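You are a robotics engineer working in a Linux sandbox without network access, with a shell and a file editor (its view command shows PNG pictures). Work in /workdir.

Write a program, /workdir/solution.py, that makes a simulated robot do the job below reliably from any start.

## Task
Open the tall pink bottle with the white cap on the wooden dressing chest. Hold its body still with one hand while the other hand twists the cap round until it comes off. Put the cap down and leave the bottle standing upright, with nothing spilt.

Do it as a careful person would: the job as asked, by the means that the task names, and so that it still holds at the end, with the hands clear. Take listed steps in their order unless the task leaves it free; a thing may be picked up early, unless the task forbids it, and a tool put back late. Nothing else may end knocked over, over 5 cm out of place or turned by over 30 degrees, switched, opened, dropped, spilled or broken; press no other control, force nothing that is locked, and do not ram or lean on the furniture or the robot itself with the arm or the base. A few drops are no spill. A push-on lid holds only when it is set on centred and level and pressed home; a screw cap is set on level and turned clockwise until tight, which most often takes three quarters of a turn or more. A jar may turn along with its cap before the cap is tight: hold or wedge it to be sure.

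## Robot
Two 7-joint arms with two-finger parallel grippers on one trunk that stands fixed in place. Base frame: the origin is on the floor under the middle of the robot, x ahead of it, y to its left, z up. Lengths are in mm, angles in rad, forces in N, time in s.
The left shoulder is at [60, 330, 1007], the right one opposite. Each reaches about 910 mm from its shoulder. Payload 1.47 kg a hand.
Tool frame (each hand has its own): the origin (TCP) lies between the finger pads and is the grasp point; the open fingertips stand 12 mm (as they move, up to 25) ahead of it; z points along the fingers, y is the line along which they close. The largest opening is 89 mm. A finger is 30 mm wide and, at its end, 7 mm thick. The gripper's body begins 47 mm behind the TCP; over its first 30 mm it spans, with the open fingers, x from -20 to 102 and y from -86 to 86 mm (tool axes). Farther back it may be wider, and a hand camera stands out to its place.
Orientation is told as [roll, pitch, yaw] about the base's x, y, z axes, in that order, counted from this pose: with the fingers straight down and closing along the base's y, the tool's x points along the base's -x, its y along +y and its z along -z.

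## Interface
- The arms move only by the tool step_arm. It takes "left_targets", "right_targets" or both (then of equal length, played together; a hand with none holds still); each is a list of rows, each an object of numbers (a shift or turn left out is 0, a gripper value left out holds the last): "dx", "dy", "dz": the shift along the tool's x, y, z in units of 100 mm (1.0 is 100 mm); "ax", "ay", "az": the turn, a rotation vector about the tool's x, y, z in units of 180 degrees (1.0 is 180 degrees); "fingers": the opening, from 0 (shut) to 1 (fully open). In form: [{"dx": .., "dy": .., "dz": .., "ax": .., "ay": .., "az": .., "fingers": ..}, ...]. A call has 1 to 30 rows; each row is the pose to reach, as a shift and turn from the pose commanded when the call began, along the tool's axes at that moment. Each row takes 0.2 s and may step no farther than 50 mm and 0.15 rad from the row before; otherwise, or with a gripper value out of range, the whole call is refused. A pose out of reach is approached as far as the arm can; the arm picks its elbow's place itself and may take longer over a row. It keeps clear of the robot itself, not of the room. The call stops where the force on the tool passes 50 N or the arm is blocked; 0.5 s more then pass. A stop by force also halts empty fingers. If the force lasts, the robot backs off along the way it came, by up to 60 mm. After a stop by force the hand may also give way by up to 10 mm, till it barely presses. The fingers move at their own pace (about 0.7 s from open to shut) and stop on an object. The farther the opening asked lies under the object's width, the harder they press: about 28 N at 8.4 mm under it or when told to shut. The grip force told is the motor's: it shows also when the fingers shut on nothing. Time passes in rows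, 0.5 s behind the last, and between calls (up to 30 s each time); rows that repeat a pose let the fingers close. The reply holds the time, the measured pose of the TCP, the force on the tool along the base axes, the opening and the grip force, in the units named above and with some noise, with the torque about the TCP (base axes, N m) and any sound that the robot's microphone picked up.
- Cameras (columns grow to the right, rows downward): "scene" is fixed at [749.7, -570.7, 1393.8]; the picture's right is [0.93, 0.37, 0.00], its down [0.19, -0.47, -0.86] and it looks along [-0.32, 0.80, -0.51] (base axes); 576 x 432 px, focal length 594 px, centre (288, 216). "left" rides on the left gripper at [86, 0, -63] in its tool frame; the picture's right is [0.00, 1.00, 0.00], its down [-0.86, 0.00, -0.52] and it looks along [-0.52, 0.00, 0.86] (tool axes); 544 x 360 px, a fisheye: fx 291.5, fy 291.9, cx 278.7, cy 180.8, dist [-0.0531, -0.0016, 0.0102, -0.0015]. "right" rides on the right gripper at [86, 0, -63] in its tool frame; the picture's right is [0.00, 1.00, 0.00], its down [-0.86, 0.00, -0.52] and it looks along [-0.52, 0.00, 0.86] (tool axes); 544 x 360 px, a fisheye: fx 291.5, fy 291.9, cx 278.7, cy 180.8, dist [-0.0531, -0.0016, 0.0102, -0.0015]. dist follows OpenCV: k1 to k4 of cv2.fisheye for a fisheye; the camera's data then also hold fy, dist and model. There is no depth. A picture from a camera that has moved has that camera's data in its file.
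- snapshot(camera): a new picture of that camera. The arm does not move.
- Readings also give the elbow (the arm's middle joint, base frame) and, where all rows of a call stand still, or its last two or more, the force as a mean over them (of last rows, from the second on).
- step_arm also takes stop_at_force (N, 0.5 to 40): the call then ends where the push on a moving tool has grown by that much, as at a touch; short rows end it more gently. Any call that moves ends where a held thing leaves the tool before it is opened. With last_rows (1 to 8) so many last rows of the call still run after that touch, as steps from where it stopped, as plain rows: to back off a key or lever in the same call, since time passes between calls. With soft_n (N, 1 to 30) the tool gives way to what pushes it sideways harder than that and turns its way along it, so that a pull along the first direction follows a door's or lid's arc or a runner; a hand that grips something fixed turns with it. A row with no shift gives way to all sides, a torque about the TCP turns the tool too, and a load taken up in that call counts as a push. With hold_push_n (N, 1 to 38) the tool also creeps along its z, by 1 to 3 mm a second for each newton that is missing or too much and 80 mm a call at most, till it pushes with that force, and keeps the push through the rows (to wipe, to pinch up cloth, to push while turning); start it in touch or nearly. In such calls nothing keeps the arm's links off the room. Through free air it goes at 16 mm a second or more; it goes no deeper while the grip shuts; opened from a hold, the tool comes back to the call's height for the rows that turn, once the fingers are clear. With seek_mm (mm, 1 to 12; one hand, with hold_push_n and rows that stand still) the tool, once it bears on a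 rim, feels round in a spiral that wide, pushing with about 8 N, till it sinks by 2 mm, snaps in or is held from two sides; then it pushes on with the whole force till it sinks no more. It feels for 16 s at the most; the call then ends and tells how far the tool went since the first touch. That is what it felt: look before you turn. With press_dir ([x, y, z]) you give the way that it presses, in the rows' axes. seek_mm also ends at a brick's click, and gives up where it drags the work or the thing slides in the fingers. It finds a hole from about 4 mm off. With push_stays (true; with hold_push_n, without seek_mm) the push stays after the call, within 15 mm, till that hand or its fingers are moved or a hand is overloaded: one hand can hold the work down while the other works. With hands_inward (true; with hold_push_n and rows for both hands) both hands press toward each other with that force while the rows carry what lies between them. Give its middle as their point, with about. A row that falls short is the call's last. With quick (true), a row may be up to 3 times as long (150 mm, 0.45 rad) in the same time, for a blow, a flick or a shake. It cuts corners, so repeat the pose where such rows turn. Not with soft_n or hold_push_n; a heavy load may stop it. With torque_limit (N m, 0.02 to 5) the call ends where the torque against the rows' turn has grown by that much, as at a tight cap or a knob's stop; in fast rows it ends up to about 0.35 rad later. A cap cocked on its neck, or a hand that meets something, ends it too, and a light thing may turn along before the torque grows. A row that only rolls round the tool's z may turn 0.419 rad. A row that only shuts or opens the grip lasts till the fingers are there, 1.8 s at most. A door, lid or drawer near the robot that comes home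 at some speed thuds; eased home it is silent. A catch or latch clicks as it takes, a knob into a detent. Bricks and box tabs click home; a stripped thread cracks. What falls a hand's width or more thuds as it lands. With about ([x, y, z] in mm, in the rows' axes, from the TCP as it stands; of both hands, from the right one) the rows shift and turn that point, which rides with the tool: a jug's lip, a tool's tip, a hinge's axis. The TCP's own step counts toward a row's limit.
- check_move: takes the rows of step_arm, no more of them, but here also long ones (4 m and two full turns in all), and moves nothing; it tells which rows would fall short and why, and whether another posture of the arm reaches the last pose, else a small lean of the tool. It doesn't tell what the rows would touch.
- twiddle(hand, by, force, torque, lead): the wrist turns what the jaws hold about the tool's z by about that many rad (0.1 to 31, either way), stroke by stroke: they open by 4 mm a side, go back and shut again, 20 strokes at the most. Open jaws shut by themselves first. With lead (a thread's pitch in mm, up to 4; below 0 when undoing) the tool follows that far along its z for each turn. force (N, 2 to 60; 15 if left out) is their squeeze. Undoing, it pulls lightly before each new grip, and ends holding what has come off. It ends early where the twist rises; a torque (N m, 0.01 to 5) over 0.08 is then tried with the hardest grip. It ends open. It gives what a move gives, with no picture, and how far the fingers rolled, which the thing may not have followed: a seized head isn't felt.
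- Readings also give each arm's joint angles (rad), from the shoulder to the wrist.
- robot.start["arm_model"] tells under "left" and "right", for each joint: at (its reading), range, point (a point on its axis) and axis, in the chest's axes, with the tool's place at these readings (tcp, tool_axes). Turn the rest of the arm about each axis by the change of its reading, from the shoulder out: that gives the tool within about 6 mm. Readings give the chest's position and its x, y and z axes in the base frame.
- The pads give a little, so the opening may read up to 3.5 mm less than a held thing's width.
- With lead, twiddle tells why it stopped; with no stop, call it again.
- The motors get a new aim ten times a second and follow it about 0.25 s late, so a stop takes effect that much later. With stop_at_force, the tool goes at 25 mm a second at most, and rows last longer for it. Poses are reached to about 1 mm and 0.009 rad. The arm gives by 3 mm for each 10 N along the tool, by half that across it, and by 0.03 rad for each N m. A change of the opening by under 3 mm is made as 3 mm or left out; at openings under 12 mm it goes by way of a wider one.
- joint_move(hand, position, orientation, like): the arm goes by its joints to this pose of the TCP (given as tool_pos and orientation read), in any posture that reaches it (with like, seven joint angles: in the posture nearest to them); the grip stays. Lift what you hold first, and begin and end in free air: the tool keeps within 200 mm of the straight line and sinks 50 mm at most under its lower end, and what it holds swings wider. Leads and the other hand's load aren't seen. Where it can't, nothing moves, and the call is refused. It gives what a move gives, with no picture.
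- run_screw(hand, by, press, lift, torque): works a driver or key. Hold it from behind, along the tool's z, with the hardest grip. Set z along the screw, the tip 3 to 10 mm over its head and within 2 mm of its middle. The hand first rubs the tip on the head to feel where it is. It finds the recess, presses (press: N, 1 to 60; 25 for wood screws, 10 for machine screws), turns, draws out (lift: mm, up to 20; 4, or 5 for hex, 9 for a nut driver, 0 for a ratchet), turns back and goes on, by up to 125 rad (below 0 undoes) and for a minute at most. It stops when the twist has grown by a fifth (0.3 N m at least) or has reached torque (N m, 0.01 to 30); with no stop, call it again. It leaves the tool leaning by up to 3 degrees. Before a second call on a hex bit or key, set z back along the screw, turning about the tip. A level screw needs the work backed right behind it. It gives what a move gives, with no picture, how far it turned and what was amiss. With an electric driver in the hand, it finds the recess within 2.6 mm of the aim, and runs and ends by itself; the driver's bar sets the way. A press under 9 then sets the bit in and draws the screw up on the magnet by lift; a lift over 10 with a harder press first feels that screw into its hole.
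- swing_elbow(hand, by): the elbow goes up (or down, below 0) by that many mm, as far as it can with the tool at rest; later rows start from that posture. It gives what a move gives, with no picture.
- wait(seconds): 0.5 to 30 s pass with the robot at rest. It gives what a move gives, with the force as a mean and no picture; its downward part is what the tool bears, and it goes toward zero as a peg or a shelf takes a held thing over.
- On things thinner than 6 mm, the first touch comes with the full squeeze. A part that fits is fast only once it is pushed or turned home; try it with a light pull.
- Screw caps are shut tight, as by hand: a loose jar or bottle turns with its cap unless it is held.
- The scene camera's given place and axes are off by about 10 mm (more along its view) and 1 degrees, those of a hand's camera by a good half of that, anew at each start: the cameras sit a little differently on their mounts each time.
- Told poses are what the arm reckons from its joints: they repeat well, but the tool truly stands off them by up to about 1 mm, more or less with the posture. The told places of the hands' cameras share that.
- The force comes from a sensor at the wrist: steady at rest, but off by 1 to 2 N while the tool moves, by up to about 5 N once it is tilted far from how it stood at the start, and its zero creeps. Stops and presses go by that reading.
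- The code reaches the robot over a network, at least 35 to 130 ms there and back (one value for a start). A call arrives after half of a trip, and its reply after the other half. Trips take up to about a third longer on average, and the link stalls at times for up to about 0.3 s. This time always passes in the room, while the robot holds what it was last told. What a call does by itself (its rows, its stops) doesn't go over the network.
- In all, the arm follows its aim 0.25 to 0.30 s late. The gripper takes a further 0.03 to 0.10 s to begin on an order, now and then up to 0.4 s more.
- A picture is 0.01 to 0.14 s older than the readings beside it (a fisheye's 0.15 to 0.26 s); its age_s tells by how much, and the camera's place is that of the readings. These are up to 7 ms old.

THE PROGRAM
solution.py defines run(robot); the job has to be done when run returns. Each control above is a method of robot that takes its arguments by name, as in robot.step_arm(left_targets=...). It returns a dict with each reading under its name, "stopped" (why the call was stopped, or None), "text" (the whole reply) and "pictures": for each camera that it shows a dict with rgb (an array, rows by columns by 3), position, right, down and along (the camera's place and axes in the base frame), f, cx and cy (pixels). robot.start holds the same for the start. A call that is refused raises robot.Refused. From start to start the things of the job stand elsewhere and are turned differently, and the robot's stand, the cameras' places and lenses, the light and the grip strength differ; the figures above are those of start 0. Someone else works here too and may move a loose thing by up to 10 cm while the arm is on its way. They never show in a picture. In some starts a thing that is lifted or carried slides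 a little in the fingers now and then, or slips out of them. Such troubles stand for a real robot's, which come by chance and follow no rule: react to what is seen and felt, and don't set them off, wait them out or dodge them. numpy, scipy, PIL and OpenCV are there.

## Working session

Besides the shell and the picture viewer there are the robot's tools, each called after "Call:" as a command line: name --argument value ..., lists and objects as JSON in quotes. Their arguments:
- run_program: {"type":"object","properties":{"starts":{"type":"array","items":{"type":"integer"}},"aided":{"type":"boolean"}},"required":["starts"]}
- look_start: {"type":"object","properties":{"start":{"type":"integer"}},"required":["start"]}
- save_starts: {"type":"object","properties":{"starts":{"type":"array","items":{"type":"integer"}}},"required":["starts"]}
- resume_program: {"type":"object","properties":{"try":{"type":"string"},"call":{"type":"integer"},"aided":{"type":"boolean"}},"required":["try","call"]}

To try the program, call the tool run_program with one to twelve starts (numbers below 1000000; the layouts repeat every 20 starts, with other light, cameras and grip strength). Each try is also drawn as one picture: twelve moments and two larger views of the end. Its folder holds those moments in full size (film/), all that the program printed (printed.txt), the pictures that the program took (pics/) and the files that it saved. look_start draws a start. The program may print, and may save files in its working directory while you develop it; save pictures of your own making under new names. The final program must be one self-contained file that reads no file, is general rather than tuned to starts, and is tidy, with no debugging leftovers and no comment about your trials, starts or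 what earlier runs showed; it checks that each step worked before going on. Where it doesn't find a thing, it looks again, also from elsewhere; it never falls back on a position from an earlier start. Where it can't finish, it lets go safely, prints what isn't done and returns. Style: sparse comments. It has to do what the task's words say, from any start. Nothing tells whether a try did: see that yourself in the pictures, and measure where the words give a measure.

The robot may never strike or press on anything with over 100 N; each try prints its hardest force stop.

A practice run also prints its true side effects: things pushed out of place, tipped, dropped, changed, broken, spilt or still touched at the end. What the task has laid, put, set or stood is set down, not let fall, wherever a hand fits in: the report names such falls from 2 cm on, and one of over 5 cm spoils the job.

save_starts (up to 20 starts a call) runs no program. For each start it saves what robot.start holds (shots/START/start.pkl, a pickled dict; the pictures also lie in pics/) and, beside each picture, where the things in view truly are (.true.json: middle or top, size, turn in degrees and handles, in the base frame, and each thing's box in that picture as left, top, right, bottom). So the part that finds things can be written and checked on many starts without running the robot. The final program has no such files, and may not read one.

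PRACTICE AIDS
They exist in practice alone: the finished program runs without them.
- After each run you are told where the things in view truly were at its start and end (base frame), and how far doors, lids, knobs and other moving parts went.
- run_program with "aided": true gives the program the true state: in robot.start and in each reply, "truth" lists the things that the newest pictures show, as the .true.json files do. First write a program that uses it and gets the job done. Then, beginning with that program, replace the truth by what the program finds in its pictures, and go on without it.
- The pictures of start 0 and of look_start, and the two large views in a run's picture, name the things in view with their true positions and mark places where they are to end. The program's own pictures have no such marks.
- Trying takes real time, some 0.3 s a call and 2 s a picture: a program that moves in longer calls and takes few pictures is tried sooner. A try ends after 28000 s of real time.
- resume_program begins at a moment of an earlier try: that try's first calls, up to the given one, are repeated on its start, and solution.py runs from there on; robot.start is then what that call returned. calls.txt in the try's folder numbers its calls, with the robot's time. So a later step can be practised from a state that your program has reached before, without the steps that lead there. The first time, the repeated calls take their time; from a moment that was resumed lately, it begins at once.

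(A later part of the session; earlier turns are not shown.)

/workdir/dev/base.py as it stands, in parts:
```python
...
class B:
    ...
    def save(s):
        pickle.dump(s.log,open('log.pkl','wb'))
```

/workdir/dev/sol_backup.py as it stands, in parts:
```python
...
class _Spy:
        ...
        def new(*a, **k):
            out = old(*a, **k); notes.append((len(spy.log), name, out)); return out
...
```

```bash
cd /workdir; python3 - <<'E'
from PIL import Image
import glob
ps=sorted(glob.glob('runs/018_*/film.png'))
W,H=426,266
m=Image.new('RGB',(W*4,H*3))
for i,p in enumerate(ps):
    im=Image.open(p).crop((640,600,1280,1000)).resize((W,H));m.paste(im,((i%4)*W,(i//4)*H))
m.save('pics/ends018.png')
E
cmp solution.py dev/main.py && cmp solution.py runs/018_start7038/solution.py && echo final-is-tested; grep -c "taking it anew" runs/014_*/printed.txt runs/018_*/printed.txt | grep -v ":0"
```

```text
final-is-tested
runs/014_start218/printed.txt:2
runs/014_start232/printed.txt:3
runs/014_start239/printed.txt:1
runs/018_start7038/printed.txt:1
```

View /workdir/pics/ends018.png

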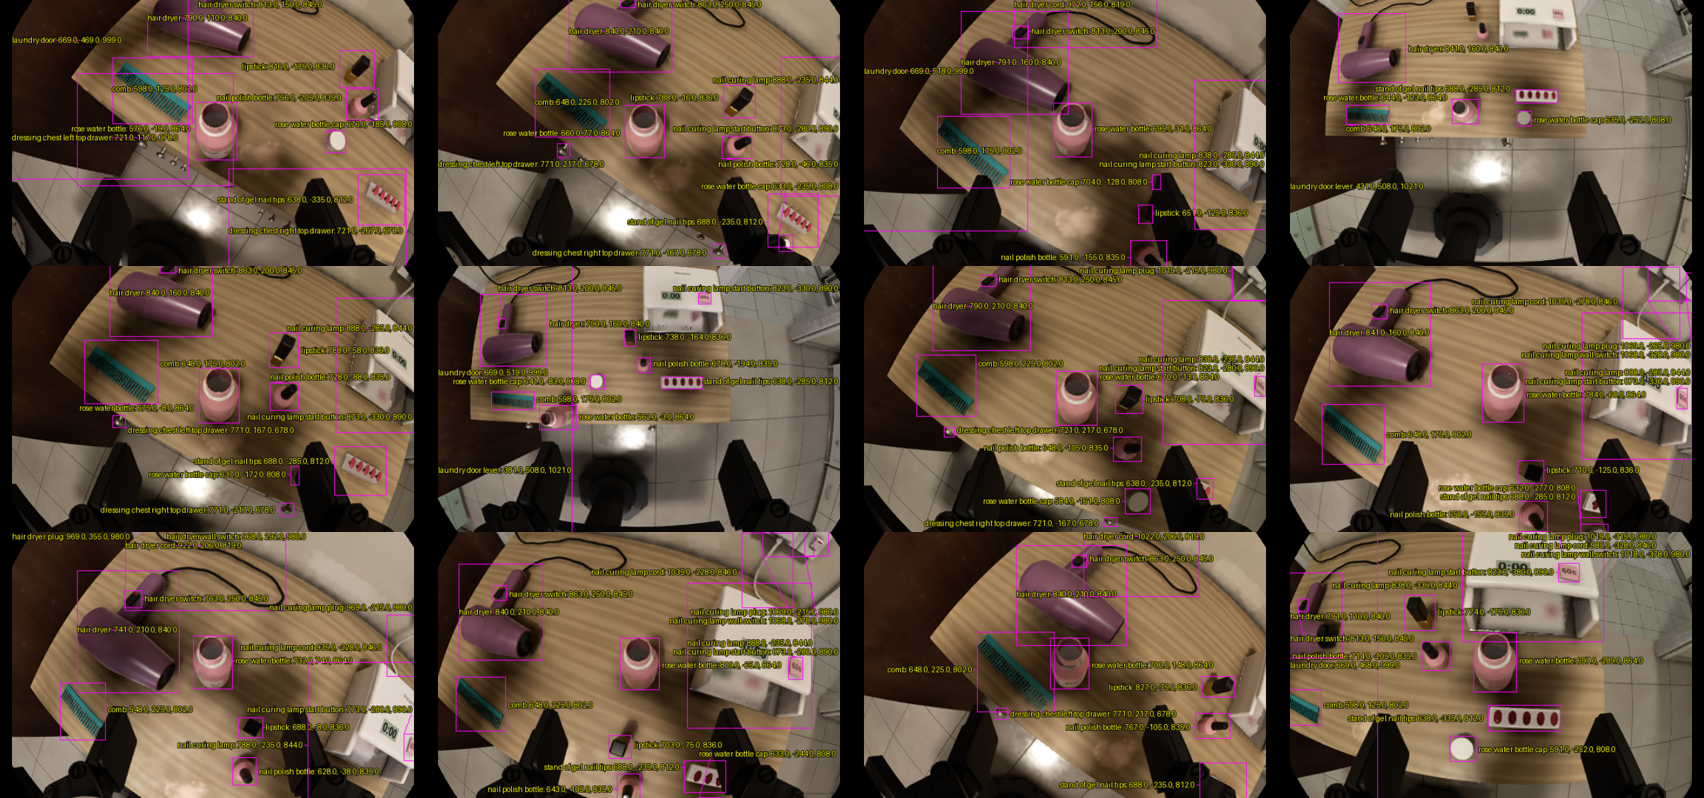

